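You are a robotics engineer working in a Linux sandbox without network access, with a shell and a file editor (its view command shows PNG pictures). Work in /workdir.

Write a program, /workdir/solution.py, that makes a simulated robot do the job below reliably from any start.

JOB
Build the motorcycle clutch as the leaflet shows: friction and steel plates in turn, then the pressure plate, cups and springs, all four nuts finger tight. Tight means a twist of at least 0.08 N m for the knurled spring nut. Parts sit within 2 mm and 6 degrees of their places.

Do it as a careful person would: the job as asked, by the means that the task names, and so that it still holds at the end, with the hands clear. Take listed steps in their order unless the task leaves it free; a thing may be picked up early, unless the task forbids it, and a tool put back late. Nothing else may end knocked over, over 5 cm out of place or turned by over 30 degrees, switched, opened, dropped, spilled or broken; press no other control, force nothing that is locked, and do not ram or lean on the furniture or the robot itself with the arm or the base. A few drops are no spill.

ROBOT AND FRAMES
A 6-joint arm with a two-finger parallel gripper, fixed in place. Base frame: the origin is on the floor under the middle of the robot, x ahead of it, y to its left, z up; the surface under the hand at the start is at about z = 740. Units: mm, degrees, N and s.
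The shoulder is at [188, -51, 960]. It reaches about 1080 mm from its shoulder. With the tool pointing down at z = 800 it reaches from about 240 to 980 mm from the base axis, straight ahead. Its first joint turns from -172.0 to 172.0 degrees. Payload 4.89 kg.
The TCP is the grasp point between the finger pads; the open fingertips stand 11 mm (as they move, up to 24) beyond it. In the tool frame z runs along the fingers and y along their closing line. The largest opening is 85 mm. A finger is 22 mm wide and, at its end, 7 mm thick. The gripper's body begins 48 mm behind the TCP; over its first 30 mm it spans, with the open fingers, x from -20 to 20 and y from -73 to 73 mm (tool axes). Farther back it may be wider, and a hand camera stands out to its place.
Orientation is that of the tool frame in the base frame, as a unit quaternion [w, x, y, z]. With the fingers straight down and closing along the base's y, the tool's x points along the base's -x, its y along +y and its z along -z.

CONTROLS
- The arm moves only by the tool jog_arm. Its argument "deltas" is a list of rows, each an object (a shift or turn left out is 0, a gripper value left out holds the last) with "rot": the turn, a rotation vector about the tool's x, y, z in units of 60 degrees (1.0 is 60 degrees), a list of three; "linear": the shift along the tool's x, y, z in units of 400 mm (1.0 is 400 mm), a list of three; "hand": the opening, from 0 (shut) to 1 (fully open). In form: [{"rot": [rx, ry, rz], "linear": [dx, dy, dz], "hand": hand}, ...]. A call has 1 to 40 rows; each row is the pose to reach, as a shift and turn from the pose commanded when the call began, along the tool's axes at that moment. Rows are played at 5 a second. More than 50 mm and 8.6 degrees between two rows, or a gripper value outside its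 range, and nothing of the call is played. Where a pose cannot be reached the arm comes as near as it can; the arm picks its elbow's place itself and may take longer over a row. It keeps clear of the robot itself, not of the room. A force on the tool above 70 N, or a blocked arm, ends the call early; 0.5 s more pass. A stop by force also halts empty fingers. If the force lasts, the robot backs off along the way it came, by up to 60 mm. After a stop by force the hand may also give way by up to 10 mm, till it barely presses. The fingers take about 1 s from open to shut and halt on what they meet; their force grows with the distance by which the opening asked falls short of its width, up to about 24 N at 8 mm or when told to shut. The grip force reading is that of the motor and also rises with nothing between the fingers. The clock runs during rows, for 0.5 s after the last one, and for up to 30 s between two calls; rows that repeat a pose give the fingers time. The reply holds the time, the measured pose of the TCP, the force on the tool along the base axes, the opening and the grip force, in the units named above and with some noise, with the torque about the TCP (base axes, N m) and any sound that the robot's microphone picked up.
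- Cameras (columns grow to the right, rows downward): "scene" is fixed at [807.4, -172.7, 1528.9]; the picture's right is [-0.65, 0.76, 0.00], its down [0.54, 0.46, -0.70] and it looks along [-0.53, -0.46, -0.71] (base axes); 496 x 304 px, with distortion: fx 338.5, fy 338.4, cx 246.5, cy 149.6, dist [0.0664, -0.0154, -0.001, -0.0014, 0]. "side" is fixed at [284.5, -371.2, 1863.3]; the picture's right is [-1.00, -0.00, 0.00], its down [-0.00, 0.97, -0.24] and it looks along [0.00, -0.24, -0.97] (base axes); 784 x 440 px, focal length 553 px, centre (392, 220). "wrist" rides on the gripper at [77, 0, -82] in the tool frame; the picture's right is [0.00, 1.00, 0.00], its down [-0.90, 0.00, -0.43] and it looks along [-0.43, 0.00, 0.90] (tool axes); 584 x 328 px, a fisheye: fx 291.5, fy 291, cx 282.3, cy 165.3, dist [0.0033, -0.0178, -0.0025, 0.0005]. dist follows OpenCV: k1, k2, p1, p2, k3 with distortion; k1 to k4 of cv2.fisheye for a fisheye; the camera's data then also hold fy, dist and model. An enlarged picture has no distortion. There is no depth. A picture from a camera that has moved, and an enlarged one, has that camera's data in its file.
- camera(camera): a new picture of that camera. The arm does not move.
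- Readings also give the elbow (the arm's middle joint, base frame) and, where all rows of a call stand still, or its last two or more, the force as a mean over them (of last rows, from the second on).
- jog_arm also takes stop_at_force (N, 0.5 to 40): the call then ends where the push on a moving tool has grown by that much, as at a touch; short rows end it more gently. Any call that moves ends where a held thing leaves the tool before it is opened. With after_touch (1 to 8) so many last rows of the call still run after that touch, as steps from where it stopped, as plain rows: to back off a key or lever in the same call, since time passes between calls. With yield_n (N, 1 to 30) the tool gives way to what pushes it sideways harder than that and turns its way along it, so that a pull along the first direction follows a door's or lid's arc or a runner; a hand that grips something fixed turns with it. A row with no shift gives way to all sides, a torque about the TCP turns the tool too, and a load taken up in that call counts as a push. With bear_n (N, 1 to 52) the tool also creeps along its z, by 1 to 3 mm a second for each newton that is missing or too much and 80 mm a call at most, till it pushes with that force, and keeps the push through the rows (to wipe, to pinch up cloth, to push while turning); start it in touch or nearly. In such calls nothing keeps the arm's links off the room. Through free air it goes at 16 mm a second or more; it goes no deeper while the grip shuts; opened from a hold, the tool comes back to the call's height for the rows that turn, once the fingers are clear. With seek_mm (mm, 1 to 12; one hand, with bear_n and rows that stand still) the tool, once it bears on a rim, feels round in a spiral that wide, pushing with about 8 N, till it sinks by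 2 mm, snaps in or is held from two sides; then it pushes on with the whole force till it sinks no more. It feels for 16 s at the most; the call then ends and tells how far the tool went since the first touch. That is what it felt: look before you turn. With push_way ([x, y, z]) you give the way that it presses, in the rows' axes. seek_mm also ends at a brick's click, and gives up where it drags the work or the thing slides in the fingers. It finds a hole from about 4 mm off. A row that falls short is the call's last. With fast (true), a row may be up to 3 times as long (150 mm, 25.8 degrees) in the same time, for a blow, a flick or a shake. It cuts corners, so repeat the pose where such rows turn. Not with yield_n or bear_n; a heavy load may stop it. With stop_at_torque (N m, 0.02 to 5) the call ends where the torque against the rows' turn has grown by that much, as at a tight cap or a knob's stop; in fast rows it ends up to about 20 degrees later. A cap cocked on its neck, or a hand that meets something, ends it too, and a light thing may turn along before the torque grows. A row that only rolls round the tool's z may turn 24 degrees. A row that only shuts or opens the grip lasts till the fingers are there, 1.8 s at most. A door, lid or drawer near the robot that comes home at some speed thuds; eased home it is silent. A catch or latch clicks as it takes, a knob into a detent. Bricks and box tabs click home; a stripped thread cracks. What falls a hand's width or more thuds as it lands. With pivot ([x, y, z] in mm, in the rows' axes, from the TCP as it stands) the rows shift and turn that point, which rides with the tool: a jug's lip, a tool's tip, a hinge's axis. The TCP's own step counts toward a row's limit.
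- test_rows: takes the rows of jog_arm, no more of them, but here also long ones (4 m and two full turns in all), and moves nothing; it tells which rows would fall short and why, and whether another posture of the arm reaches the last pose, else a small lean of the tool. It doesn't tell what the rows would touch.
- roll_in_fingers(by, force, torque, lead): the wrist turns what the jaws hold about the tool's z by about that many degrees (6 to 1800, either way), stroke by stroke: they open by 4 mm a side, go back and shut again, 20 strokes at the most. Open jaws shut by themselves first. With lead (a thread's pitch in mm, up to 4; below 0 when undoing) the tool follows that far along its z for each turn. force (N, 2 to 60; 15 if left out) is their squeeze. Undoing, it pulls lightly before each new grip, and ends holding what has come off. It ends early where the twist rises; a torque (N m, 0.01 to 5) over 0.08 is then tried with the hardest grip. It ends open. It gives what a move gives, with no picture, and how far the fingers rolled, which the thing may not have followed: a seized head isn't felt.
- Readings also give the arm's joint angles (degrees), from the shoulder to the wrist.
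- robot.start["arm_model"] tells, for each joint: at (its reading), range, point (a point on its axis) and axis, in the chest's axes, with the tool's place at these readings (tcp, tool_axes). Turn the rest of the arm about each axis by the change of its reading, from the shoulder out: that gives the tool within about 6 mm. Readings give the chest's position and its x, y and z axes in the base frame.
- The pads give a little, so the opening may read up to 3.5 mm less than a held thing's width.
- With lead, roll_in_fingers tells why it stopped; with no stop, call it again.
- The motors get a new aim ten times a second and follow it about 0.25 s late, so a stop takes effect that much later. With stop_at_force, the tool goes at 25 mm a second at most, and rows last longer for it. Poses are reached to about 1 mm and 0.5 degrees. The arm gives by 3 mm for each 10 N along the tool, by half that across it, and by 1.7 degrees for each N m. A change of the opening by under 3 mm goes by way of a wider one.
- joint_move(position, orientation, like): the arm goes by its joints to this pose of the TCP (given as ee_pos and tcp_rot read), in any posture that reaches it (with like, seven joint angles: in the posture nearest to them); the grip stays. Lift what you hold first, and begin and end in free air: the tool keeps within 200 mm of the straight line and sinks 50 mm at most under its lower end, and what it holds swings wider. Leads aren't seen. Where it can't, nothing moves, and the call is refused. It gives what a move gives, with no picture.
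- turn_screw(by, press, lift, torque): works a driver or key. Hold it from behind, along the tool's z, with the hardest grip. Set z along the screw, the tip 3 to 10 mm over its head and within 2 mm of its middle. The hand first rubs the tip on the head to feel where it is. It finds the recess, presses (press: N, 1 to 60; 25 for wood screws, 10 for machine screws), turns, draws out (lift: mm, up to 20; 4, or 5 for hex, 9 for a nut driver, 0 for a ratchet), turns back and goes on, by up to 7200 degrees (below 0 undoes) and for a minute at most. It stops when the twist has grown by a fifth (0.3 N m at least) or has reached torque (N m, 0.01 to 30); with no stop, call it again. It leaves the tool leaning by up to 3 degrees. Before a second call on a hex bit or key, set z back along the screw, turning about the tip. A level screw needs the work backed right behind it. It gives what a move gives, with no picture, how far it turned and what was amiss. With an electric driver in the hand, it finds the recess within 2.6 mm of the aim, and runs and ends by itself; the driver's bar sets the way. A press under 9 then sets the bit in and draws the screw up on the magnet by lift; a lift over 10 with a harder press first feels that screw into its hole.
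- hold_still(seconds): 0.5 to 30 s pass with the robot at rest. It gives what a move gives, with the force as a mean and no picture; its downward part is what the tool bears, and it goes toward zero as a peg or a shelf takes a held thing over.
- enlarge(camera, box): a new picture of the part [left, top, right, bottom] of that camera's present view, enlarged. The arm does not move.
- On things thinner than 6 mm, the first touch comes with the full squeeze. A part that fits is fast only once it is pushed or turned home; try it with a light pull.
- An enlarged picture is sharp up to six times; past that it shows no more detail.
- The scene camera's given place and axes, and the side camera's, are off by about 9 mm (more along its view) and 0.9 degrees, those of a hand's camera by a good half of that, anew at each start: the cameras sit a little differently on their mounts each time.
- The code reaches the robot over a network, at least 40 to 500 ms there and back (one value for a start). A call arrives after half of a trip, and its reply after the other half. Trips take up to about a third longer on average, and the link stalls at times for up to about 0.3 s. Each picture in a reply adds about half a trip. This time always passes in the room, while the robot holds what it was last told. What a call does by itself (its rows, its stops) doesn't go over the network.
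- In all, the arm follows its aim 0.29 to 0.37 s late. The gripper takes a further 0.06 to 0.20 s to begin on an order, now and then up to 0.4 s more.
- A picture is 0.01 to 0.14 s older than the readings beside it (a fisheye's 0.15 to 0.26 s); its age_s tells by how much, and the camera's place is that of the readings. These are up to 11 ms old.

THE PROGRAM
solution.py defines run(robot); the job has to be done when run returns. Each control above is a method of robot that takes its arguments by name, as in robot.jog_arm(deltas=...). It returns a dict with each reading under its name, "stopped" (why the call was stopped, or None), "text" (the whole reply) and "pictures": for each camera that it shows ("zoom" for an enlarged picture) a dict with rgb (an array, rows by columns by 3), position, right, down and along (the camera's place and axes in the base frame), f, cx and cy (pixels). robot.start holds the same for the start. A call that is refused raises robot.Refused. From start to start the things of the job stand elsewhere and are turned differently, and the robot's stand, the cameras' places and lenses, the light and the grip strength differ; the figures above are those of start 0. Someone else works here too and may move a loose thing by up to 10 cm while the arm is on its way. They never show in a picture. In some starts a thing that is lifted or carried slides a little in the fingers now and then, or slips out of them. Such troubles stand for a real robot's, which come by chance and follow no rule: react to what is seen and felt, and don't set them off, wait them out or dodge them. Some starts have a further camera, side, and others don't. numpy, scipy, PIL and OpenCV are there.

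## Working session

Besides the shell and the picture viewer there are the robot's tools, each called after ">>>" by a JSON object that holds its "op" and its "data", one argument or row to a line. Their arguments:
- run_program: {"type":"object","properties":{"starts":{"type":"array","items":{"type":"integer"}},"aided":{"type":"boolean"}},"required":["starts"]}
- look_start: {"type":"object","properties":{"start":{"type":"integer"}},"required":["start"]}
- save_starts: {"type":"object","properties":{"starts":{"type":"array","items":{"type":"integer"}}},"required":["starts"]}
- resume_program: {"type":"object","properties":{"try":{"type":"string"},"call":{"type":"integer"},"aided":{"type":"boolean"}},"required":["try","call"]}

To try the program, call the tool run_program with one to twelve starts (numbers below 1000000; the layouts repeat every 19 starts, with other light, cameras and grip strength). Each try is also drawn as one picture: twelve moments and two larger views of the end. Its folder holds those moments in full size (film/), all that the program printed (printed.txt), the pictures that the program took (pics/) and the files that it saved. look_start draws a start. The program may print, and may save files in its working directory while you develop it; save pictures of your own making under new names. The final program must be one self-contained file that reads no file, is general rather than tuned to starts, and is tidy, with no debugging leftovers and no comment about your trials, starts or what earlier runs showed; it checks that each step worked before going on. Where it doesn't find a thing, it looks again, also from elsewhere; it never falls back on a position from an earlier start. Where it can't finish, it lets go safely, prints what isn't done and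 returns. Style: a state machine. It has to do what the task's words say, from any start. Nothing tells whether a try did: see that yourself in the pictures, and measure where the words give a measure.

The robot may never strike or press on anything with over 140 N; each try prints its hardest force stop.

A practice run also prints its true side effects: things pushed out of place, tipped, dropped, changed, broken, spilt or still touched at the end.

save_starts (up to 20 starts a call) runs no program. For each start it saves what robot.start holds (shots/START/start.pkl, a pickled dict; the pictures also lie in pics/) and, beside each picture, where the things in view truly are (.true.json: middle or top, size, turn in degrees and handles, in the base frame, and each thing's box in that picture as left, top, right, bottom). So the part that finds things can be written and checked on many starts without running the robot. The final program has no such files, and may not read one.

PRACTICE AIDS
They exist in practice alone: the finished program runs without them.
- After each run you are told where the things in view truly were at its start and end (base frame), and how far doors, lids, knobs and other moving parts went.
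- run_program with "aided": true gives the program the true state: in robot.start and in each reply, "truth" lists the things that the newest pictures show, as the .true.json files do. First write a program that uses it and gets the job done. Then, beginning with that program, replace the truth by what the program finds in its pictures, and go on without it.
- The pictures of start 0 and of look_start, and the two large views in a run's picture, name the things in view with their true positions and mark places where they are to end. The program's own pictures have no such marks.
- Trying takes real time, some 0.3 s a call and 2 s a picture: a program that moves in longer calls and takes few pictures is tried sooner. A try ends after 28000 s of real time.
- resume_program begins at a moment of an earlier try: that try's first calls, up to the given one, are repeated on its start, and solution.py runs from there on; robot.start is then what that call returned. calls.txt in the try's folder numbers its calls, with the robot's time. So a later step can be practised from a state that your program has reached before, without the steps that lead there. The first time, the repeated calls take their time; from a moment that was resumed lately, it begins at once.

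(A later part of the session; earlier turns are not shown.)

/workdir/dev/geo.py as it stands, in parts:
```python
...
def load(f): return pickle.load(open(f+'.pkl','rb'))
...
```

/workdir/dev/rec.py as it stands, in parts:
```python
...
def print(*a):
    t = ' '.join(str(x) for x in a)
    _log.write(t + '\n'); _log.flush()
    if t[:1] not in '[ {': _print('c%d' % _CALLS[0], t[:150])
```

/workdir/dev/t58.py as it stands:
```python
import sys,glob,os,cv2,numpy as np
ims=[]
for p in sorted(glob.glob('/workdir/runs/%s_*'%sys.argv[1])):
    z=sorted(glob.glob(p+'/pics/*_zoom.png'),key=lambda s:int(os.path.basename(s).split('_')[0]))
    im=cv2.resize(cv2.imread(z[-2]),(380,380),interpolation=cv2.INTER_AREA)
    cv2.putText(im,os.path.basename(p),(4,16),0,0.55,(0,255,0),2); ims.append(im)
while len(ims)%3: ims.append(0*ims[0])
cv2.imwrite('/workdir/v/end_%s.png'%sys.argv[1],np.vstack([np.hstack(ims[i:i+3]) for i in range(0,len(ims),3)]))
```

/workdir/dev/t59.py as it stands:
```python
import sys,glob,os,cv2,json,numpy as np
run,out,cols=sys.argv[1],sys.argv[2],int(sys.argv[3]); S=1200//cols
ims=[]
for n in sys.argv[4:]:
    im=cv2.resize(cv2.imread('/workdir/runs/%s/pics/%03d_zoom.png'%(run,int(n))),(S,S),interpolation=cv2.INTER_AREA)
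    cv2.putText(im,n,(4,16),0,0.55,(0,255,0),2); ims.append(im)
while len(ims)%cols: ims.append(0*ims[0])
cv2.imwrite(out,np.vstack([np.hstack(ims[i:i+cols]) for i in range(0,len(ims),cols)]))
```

View /workdir/v/b.png

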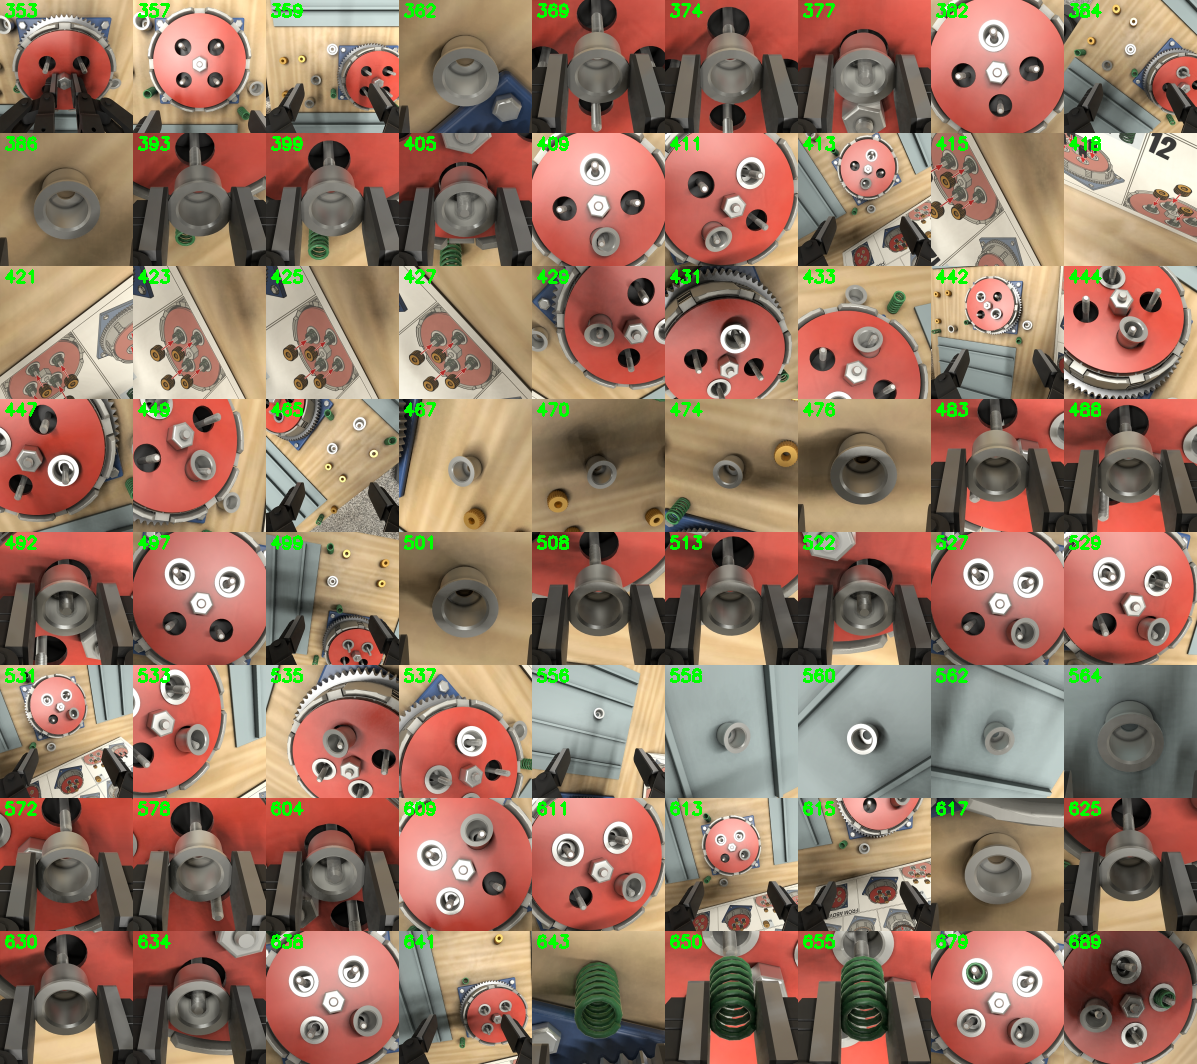

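View /workdir/v/c.png

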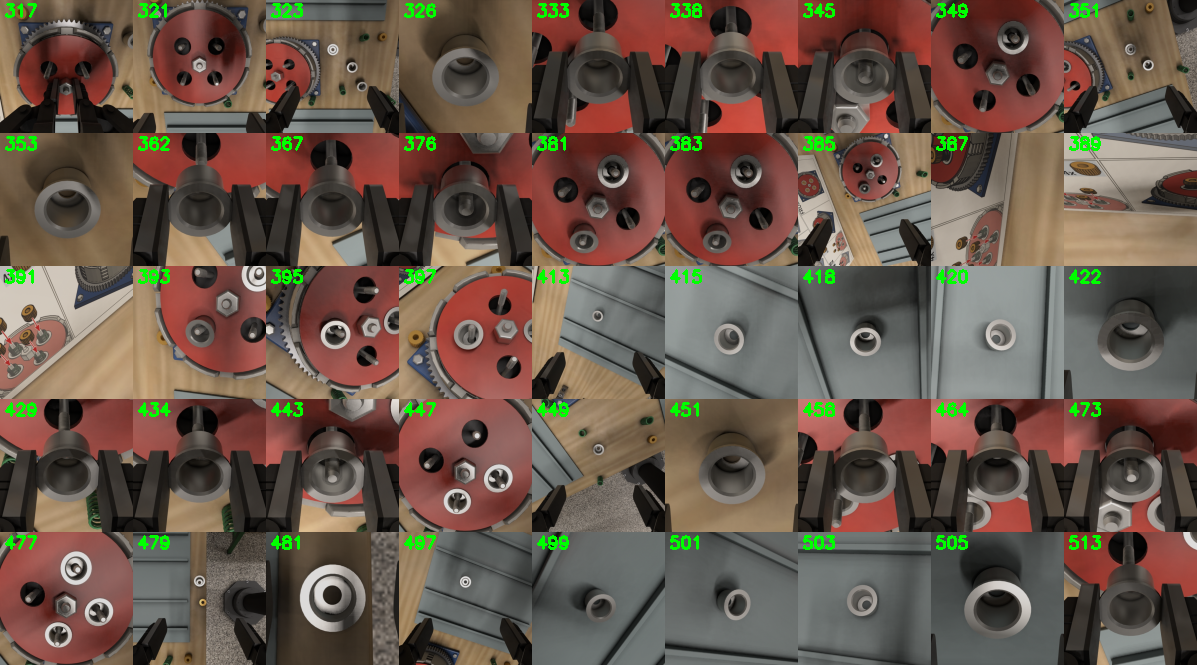

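>>> {"op": "run_program", "data": {
  "starts": [313,314,315,316,317,318],
  "aided": false
}}

```text
start 313: the program ran to its end; ended at 1925 s after 919 calls; force stops 0; side effects: none; picture: runs/046_start313/film.png
truly, at the start (base frame, mm): friction plate middle [545.0, -577.0, 755.0], turned 180.0 degrees; steel clutch plate middle [165.0, -578.0, 754.0], turned -178.0 degrees; friction plate middle [545.0, -747.0, 755.0], turned 176.0 degrees; steel clutch plate middle [165.0, -747.0, 754.0], turned 178.0 degrees; friction plate middle [732.0, -548.0, 753.0], turned -176.0 degrees; steel clutch plate middle [-5.0, -577.0, 754.0], turned -179.0 degrees; friction plate middle [715.0, -747.0, 755.0], turned 177.0 degrees; pressure plate middle [149.0, -599.0, 766.0], turned 96.0 degrees; spring cup middle [422.0, -628.0, 750.0], turned -175.0 degrees; clutch spring middle [281.0, -656.0, 755.0], turned -110.0 degrees; spring cup middle [351.0, -620.0, 750.0], turned -79.0 degrees; clutch spring middle [453.0, -864.0, 755.0], turned 124.0 degrees; spring cup middle [567.0, -478.0, 750.0], turned -74.0 degrees; clutch spring middle [65.0, -480.0, 755.0], turned -156.0 degrees; spring cup middle [383.0, -569.0, 750.0], turned -84.0 degrees; clutch spring middle [278.0, -616.0, 755.0], turned 21.0 degrees
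truly, at the end (base frame, mm): friction plate middle [355.0, -740.0, 780.0], turned -180.0 degrees; steel clutch plate middle [355.0, -741.0, 790.0], turned -180.0 degrees; friction plate middle [355.0, -740.0, 774.0], turned -180.0 degrees; steel clutch plate middle [355.0, -740.0, 777.0], turned 180.0 degrees; friction plate middle [355.0, -740.0, 793.0], turned 135.0 degrees; steel clutch plate middle [355.0, -740.0, 784.0], turned -179.0 degrees; friction plate middle [355.0, -741.0, 787.0], turned 180.0 degrees; pressure plate middle [354.0, -740.0, 806.0], turned 90.0 degrees; spring cup middle [376.0, -719.0, 791.0], turned -177.0 degrees; clutch spring middle [332.0, -718.0, 798.0], turned -109.0 degrees; spring cup middle [332.0, -718.0, 791.0], turned -83.0 degrees; clutch spring middle [376.0, -718.0, 798.0], turned 132.0 degrees; spring cup middle [376.0, -762.0, 791.0], turned -136.0 degrees; clutch spring middle [332.0, -763.0, 798.0], turned -111.0 degrees; spring cup middle [332.0, -763.0, 791.0], turned -79.0 degrees; clutch spring middle [376.0, -762.0, 798.0], turned 35.0 degrees
check: the cup does not sit in its place
check: the spring does not sit in its place
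pick: the nut is not where it was
the clutch is built

start 314: the program ran to its end; ended at 1682 s after 715 calls; force stops 0; side effects: none; picture: runs/046_start314/film.png
truly, at the start (base frame, mm): friction plate middle [495.0, -527.0, 755.0], turned 180.0 degrees; steel clutch plate middle [115.0, -527.0, 754.0], turned -177.0 degrees; friction plate middle [495.0, -697.0, 755.0], turned 176.0 degrees; steel clutch plate middle [115.0, -697.0, 754.0], turned 178.0 degrees; friction plate middle [665.0, -527.0, 755.0], turned -175.0 degrees; steel clutch plate middle [-55.0, -526.0, 754.0], turned -179.0 degrees; friction plate middle [665.0, -697.0, 755.0], turned 177.0 degrees; pressure plate middle [-112.0, -546.0, 766.0], turned 58.0 degrees; spring cup middle [276.0, -589.0, 750.0], turned -145.0 degrees; clutch spring middle [388.0, -643.0, 755.0], turned -110.0 degrees; spring cup middle [326.0, -561.0, 750.0], turned -95.0 degrees; clutch spring middle [314.0, -492.0, 755.0], turned -144.0 degrees; spring cup middle [224.0, -451.0, 750.0], turned -26.0 degrees; clutch spring middle [228.0, -582.0, 755.0], turned 154.0 degrees; spring cup middle [212.0, -649.0, 750.0], turned 25.0 degrees; clutch spring middle [388.0, -515.0, 755.0], turned 69.0 degrees
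truly, at the end (base frame, mm): friction plate middle [305.0, -690.0, 780.0], turned -180.0 degrees; friction plate middle [305.0, -690.0, 774.0], turned -180.0 degrees; steel clutch plate middle [305.0, -689.0, 777.0], turned 180.0 degrees; friction plate middle [305.0, -690.0, 793.0], turned 180.0 degrees; friction plate middle [305.0, -690.0, 787.0], turned 180.0 degrees; pressure plate middle [305.0, -690.0, 806.0], turned 90.0 degrees; spring cup middle [284.0, -668.0, 791.0], turned -138.0 degrees; clutch spring middle [328.0, -668.0, 798.0], turned -113.0 degrees; spring cup middle [327.0, -668.0, 791.0], turned -139.0 degrees; clutch spring middle [283.0, -712.0, 798.0], turned -144.0 degrees; spring cup middle [283.0, -711.0, 791.0], turned 24.0 degrees; spring cup middle [327.0, -712.0, 791.0], turned 22.0 degrees; clutch spring middle [327.0, -712.0, 798.0], turned 66.0 degrees; knurled spring nut middle [283.0, -712.0, 820.0], turned 133.0 degrees; knurled spring nut middle [283.0, -668.0, 820.0], turned 137.0 degrees; knurled spring nut middle [327.0, -668.0, 820.0], turned -128.0 degrees
pick: the cup is not where it was
the clutch is built

start 315: the program ran to its end; ended at 1978 s after 713 calls; force stops 0; side effects: none; picture: runs/046_start315/film.png
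truly, at the start (base frame, mm): friction plate middle [445.0, -577.0, 755.0], turned -180.0 degrees; steel clutch plate middle [65.0, -577.0, 754.0], turned -177.0 degrees; friction plate middle [445.0, -747.0, 755.0], turned 176.0 degrees; steel clutch plate middle [65.0, -747.0, 754.0], turned 178.0 degrees; friction plate middle [615.0, -577.0, 755.0], turned -175.0 degrees; steel clutch plate middle [-105.0, -577.0, 754.0], turned -179.0 degrees; friction plate middle [615.0, -747.0, 755.0], turned 177.0 degrees; pressure plate middle [-174.0, -770.0, 760.0], turned -39.0 degrees; spring cup middle [217.0, -648.0, 750.0], turned 171.0 degrees; clutch spring middle [358.0, -480.0, 755.0], turned 11.0 degrees; spring cup middle [144.0, -847.0, 750.0], turned 142.0 degrees; clutch spring middle [498.0, -478.0, 755.0], turned -84.0 degrees; spring cup middle [308.0, -583.0, 750.0], turned -153.0 degrees; clutch spring middle [322.0, -628.0, 755.0], turned -33.0 degrees; spring cup middle [224.0, -581.0, 750.0], turned 63.0 degrees; clutch spring middle [139.0, -480.0, 755.0], turned -141.0 degrees
truly, at the end (base frame, mm): friction plate middle [255.0, -740.0, 780.0], turned 180.0 degrees; steel clutch plate middle [255.0, -741.0, 784.0], turned -180.0 degrees; friction plate middle [255.0, -740.0, 774.0], turned -180.0 degrees; steel clutch plate middle [256.0, -740.0, 777.0], turned 180.0 degrees; friction plate middle [255.0, -740.0, 793.0], turned 180.0 degrees; steel clutch plate middle [255.0, -740.0, 790.0], turned -180.0 degrees; friction plate middle [255.0, -739.0, 787.0], turned 180.0 degrees; pressure plate middle [254.0, -741.0, 806.0], turned 0.0 degrees; spring cup middle [232.0, -718.0, 791.0], turned 171.0 degrees; clutch spring middle [233.0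, -762.0, 798.0], turned -4.0 degrees; spring cup middle [233.0, -762.0, 791.0], turned 142.0 degrees; clutch spring middle [276.0, -762.0, 798.0], turned -66.0 degrees; spring cup middle [276.0, -719.0, 791.0], turned 160.0 degrees; clutch spring middle [277.0, -719.0, 798.0], turned -49.0 degrees; spring cup middle [276.0, -762.0, 791.0], turned 81.0 degrees; clutch spring middle [232.0, -718.0, 798.0], turned -129.0 degrees
the clutch is built

start 316: the program ran to its end; ended at 1692 s after 732 calls; force stops 0; side effects: none; picture: runs/046_start316/film.png
truly, at the start (base frame, mm): friction plate middle [495.0, -577.0, 755.0], turned 180.0 degrees; steel clutch plate middle [115.0, -577.0, 754.0], turned -177.0 degrees; friction plate middle [495.0, -747.0, 755.0], turned 176.0 degrees; steel clutch plate middle [115.0, -747.0, 754.0], turned 178.0 degrees; friction plate middle [681.0, -580.0, 755.0], turned -177.0 degrees; steel clutch plate middle [-45.0, -583.0, 754.0], turned 178.0 degrees; friction plate middle [665.0, -747.0, 755.0], turned 177.0 degrees; pressure plate middle [162.0, -818.0, 762.0], turned 139.0 degrees; spring cup middle [281.0, -639.0, 750.0], turned 56.0 degrees; clutch spring middle [299.0, -568.0, 755.0], turned 129.0 degrees; spring cup middle [332.0, -631.0, 750.0], turned 162.0 degrees; clutch spring middle [222.0, -681.0, 755.0], turned -144.0 degrees; spring cup middle [364.0, -491.0, 750.0], turned 159.0 degrees; clutch spring middle [380.0, -646.0, 755.0], turned -94.0 degrees; spring cup middle [216.0, -526.0, 750.0], turned -130.0 degrees; clutch spring middle [212.0, -606.0, 755.0], turned 96.0 degrees
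truly, at the end (base frame, mm): friction plate middle [305.0, -740.0, 780.0], turned -180.0 degrees; friction plate middle [305.0, -740.0, 774.0], turned -180.0 degrees; steel clutch plate middle [305.0, -740.0, 784.0], turned 180.0 degrees; friction plate middle [305.0, -740.0, 793.0], turned 180.0 degrees; steel clutch plate middle [305.0, -740.0, 790.0], turned 180.0 degrees; friction plate middle [304.0, -740.0, 787.0], turned -180.0 degrees; pressure plate middle [305.0, -740.0, 806.0], turned 90.0 degrees; spring cup middle [283.0, -718.0, 791.0], turned 66.0 degrees; clutch spring middle [283.0, -762.0, 798.0], turned 129.0 degrees; spring cup middle [326.0, -718.0, 791.0], turned 152.0 degrees; clutch spring middle [284.0, -718.0, 798.0], turned -145.0 degrees; spring cup middle [327.0, -762.0, 791.0], turned 171.0 degrees; clutch spring middle [326.0, -718.0, 798.0], turned -111.0 degrees; spring cup middle [283.0, -762.0, 791.0], turned -131.0 degrees; clutch spring middle [327.0, -762.0, 798.0], turned 95.0 degrees; knurled spring nut middle [327.0, -762.0, 820.0], turned 137.0 degrees
the clutch is built

start 317: the program ran to its end; ended at 1727 s after 777 calls; force stops 0; side effects: none; picture: runs/046_start317/film.png
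truly, at the start (base frame, mm): friction plate middle [617.0, -128.0, 755.0], turned -135.0 degrees; steel clutch plate middle [348.0, -397.0, 754.0], turned -132.0 degrees; friction plate middle [737.0, -249.0, 755.0], turned -139.0 degrees; steel clutch plate middle [468.0, -517.0, 754.0], turned -137.0 degrees; friction plate middle [741.0, 19.0, 753.0], turned -136.0 degrees; steel clutch plate middle [234.0, -510.0, 754.0], turned -136.0 degrees; friction plate middle [857.0, -128.0, 755.0], turned -138.0 degrees; pressure plate middle [349.0, -638.0, 764.0], turned -161.0 degrees; spring cup middle [510.0, -343.0, 750.0], turned 120.0 degrees; clutch spring middle [443.0, -216.0, 755.0], turned -137.0 degrees; spring cup middle [458.0, -316.0, 750.0], turned -128.0 degrees; clutch spring middle [516.0, -262.0, 755.0], turned 174.0 degrees; spring cup middle [522.0, -183.0, 750.0], turned 43.0 degrees; clutch spring middle [356.0, -262.0, 755.0], turned -56.0 degrees; spring cup middle [665.0, -464.0, 750.0], turned -71.0 degrees; clutch spring middle [470.0, -156.0, 755.0], turned -10.0 degrees
truly, at the end (base frame, mm): friction plate middle [598.0, -378.0, 780.0], turned -135.0 degrees; steel clutch plate middle [598.0, -378.0, 784.0], turned -135.0 degrees; friction plate middle [598.0, -379.0, 774.0], turned -135.0 degrees; steel clutch plate middle [598.0, -378.0, 777.0], turned -136.0 degrees; friction plate middle [597.0, -378.0, 793.0], turned 135.0 degrees; steel clutch plate middle [597.0, -378.0, 790.0], turned -45.0 degrees; friction plate middle [598.0, -378.0, 787.0], turned -135.0 degrees; pressure plate middle [597.0, -378.0, 806.0], turned -135.0 degrees; spring cup middle [566.0, -378.0, 791.0], turned 125.0 degrees; clutch spring middle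 [597.0, -408.0, 798.0], turned -138.0 degrees; spring cup middle [628.0, -378.0, 791.0], turned -112.0 degrees; clutch spring middle [597.0, -347.0, 798.0], turned 175.0 degrees; spring cup middle [597.0, -347.0, 791.0], turned 12.0 degrees; clutch spring middle [628.0, -378.0, 798.0], turned -42.0 degrees; spring cup middle [597.0, -408.0, 791.0], turned -72.0 degrees; clutch spring middle [566.0, -378.0, 798.0], turned 22.0 degrees
the clutch is built

start 318: the program ran to its end; ended at 1997 s after 793 calls; force stops 0; side effects: none; picture: runs/046_start318/film.png
truly, at the start (base frame, mm): friction plate middle [495.0, -477.0, 755.0], turned 180.0 degrees; steel clutch plate middle [115.0, -477.0, 754.0], turned -177.0 degrees; friction plate middle [495.0, -647.0, 755.0], turned 176.0 degrees; steel clutch plate middle [115.0, -647.0, 754.0], turned 178.0 degrees; friction plate middle [688.0, -473.0, 755.0], turned -171.0 degrees; steel clutch plate middle [-55.0, -477.0, 754.0], turned -179.0 degrees; friction plate middle [665.0, -647.0, 755.0], turned 177.0 degrees; pressure plate middle [108.0, -504.0, 766.0], turned 158.0 degrees; spring cup middle [263.0, -760.0, 750.0], turned -46.0 degrees; clutch spring middle [386.0, -416.0, 755.0], turned 106.0 degrees; spring cup middle [232.0, -428.0, 750.0], turned 65.0 degrees; clutch spring middle [393.0, -520.0, 755.0], turned 4.0 degrees; spring cup middle [380.0, -738.0, 750.0], turned -34.0 degrees; clutch spring middle [338.0, -388.0, 755.0], turned 64.0 degrees; spring cup middle [256.0, -511.0, 750.0], turned -138.0 degrees; clutch spring middle [384.0, -478.0, 755.0], turned 70.0 degrees
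truly, at the end (base frame, mm): friction plate middle [305.0, -640.0, 780.0], turned -180.0 degrees; steel clutch plate middle [305.0, -641.0, 784.0], turned 180.0 degrees; friction plate middle [305.0, -640.0, 774.0], turned -180.0 degrees; steel clutch plate middle [304.0, -640.0, 777.0], turned 179.0 degrees; friction plate middle [305.0, -641.0, 793.0], turned 135.0 degrees; steel clutch plate middle [305.0, -641.0, 790.0], turned -180.0 degrees; friction plate middle [305.0, -640.0, 787.0], turned -180.0 degrees; pressure plate middle [305.0, -640.0, 806.0], turned 90.0 degrees; spring cup middle [282.0, -663.0, 791.0], turned -38.0 degrees; clutch spring middle [283.0, -618.0, 798.0], turned 18.0 degrees; spring cup middle [327.0, -662.0, 791.0], turned 71.0 degrees; clutch spring middle [326.0, -618.0, 798.0], turned -12.0 degrees; spring cup middle [327.0, -619.0, 791.0], turned 5.0 degrees; clutch spring middle [326.0, -662.0, 798.0], turned 66.0 degrees; spring cup middle [283.0, -619.0, 791.0], turned -141.0 degrees; clutch spring middle [282.0, -662.0, 798.0], turned 52.0 degrees
the clutch is built
```

```bash
cd /workdir; cmp solution.py runs/044_start300/solution.py && echo same; grep -n "print(" solution.py; grep -n "#" solution.py | grep -v "# -----" | cut -c1-170; grep -n -i -E "start [0-9]|trial|earlier run|debug|truth|open\(|np\.load|imwrite" solution.py | cut -c1-160; python3 -m pyflakes solution.py 2>&1 | head
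```

```text
same
1888:                print(f'{state.__name__}: {trouble}')
1892:        print('not done: ' + ', '.join(kind.name for kind in undone) if undone else 'the clutch is built')
2050:            print(f'a {kind.name} is nowhere to be found')
1860:CALIBRATION_LOOKS = (  # the tool's yaw, lean and roll; the basket's distance and its angles off the camera's axis
1894:    # ---- moving and looking
1981:    # ---- states
2043:        if self.searches and self.count_before_drop > STEPS.count(self.dropped):  # something was counted in error
448:    return narrow(lambda *trial: edge_support(view, model, *trial), start, sigma, 8, 400)
484:            trials = [nudged(start, step + 0.01 * unit) for unit in np.eye(6)]
487:                slope = np.stack([match.misfit(trial) - error for trial in trials]) / 0.01
927:    return max(turned, key=lambda trial: sweep(view, model, trial, np.zeros((1, 3)), 1.5)[0])
python3.13: No module named pyflakes
```

```bash
cd /workdir; python3 dev/t58.py 046
cat > dev/t60.py <<'E'
import sys,glob,os,json,numpy as np
run=sys.argv[1]; c=np.array([float(sys.argv[2]),float(sys.argv[3]),801.6])
o=[]
for p in sorted(glob.glob('/workdir/runs/%s/pics/*_zoom.json'%run),key=lambda s:int(os.path.basename(s).split('_')[0])):
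    d=json.load(open(p)); v=c-d['position']; r=np.linalg.norm(v); n=os.path.basename(p).split('_')[0]
    if int(n)>48 and abs(r-170)<14 and -v[2]/r>0.945: o.append(n)
print(' '.join(o))
E
python3 dev/t59.py 046_start314 v/a.png 7 $(python3 dev/t60.py 046_start314 305 -690)
python3 dev/t59.py 046_start316 v/b.png 8 $(python3 dev/t60.py 046_start316 305 -740)
python3 dev/t59.py 046_start313 v/c.png 7 $(python3 dev/t60.py 046_start313 355 -740)
```

```text
(no output)
```

View /workdir/v/end_046.png

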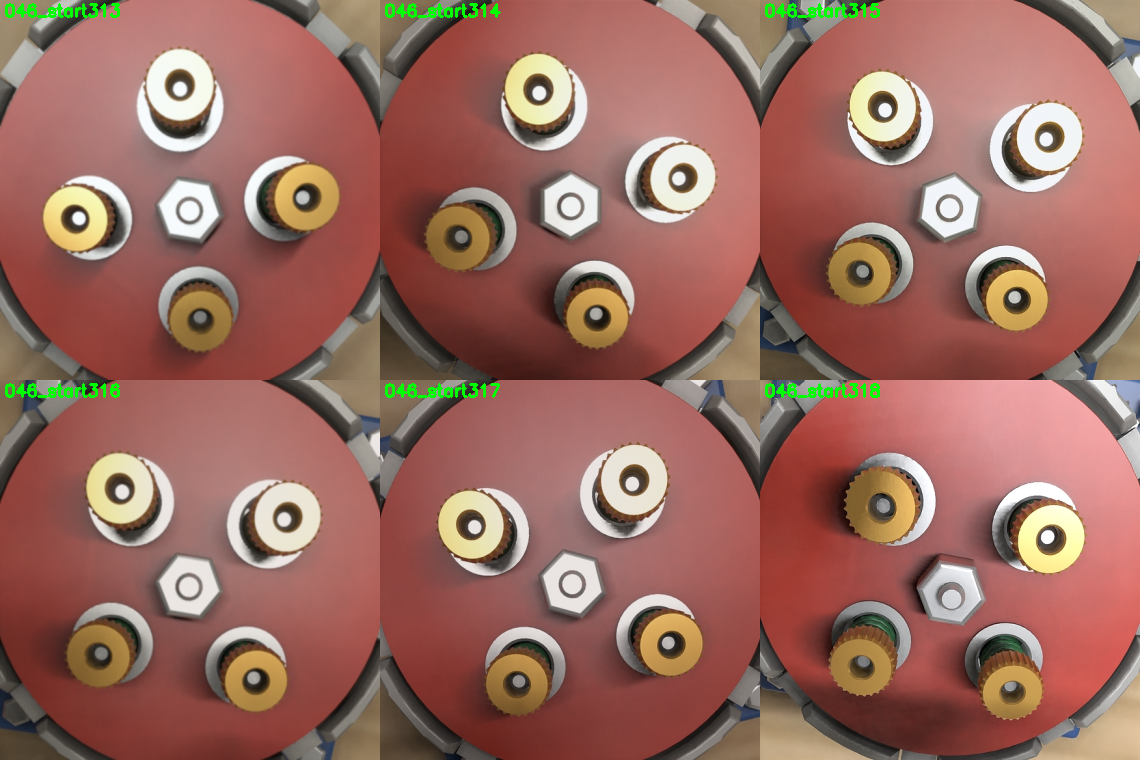

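View /workdir/v/a.png

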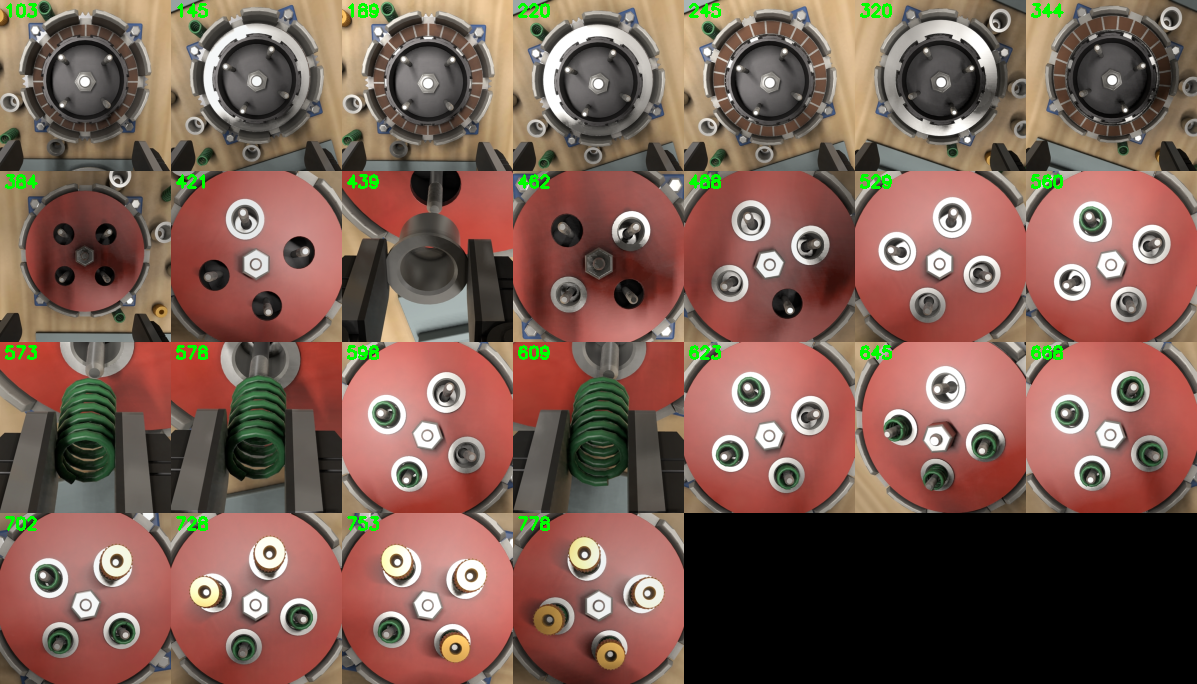

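View /workdir/v/b.png

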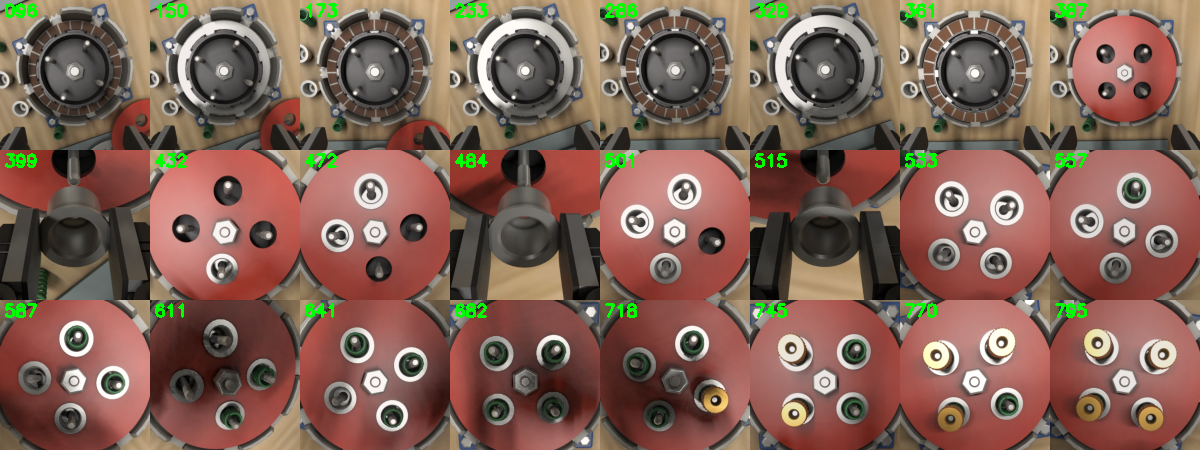

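View /workdir/v/c.png

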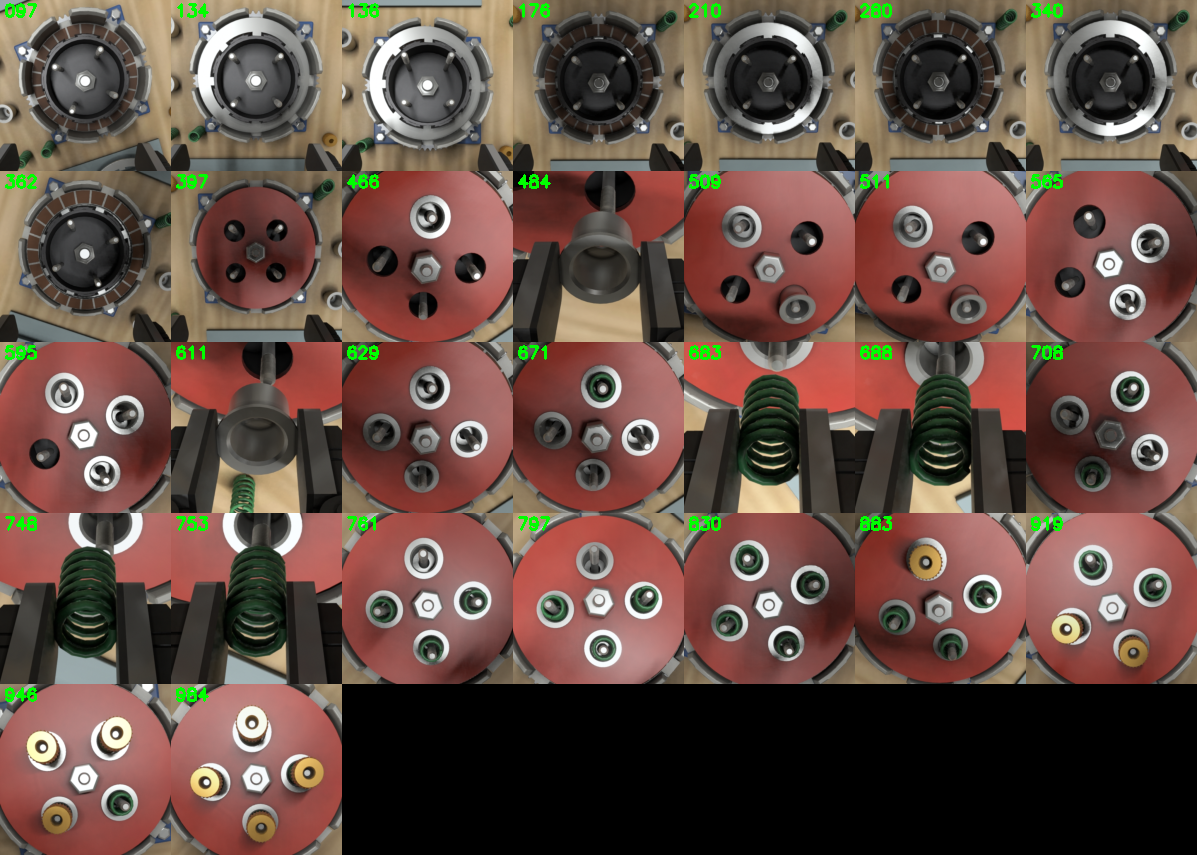

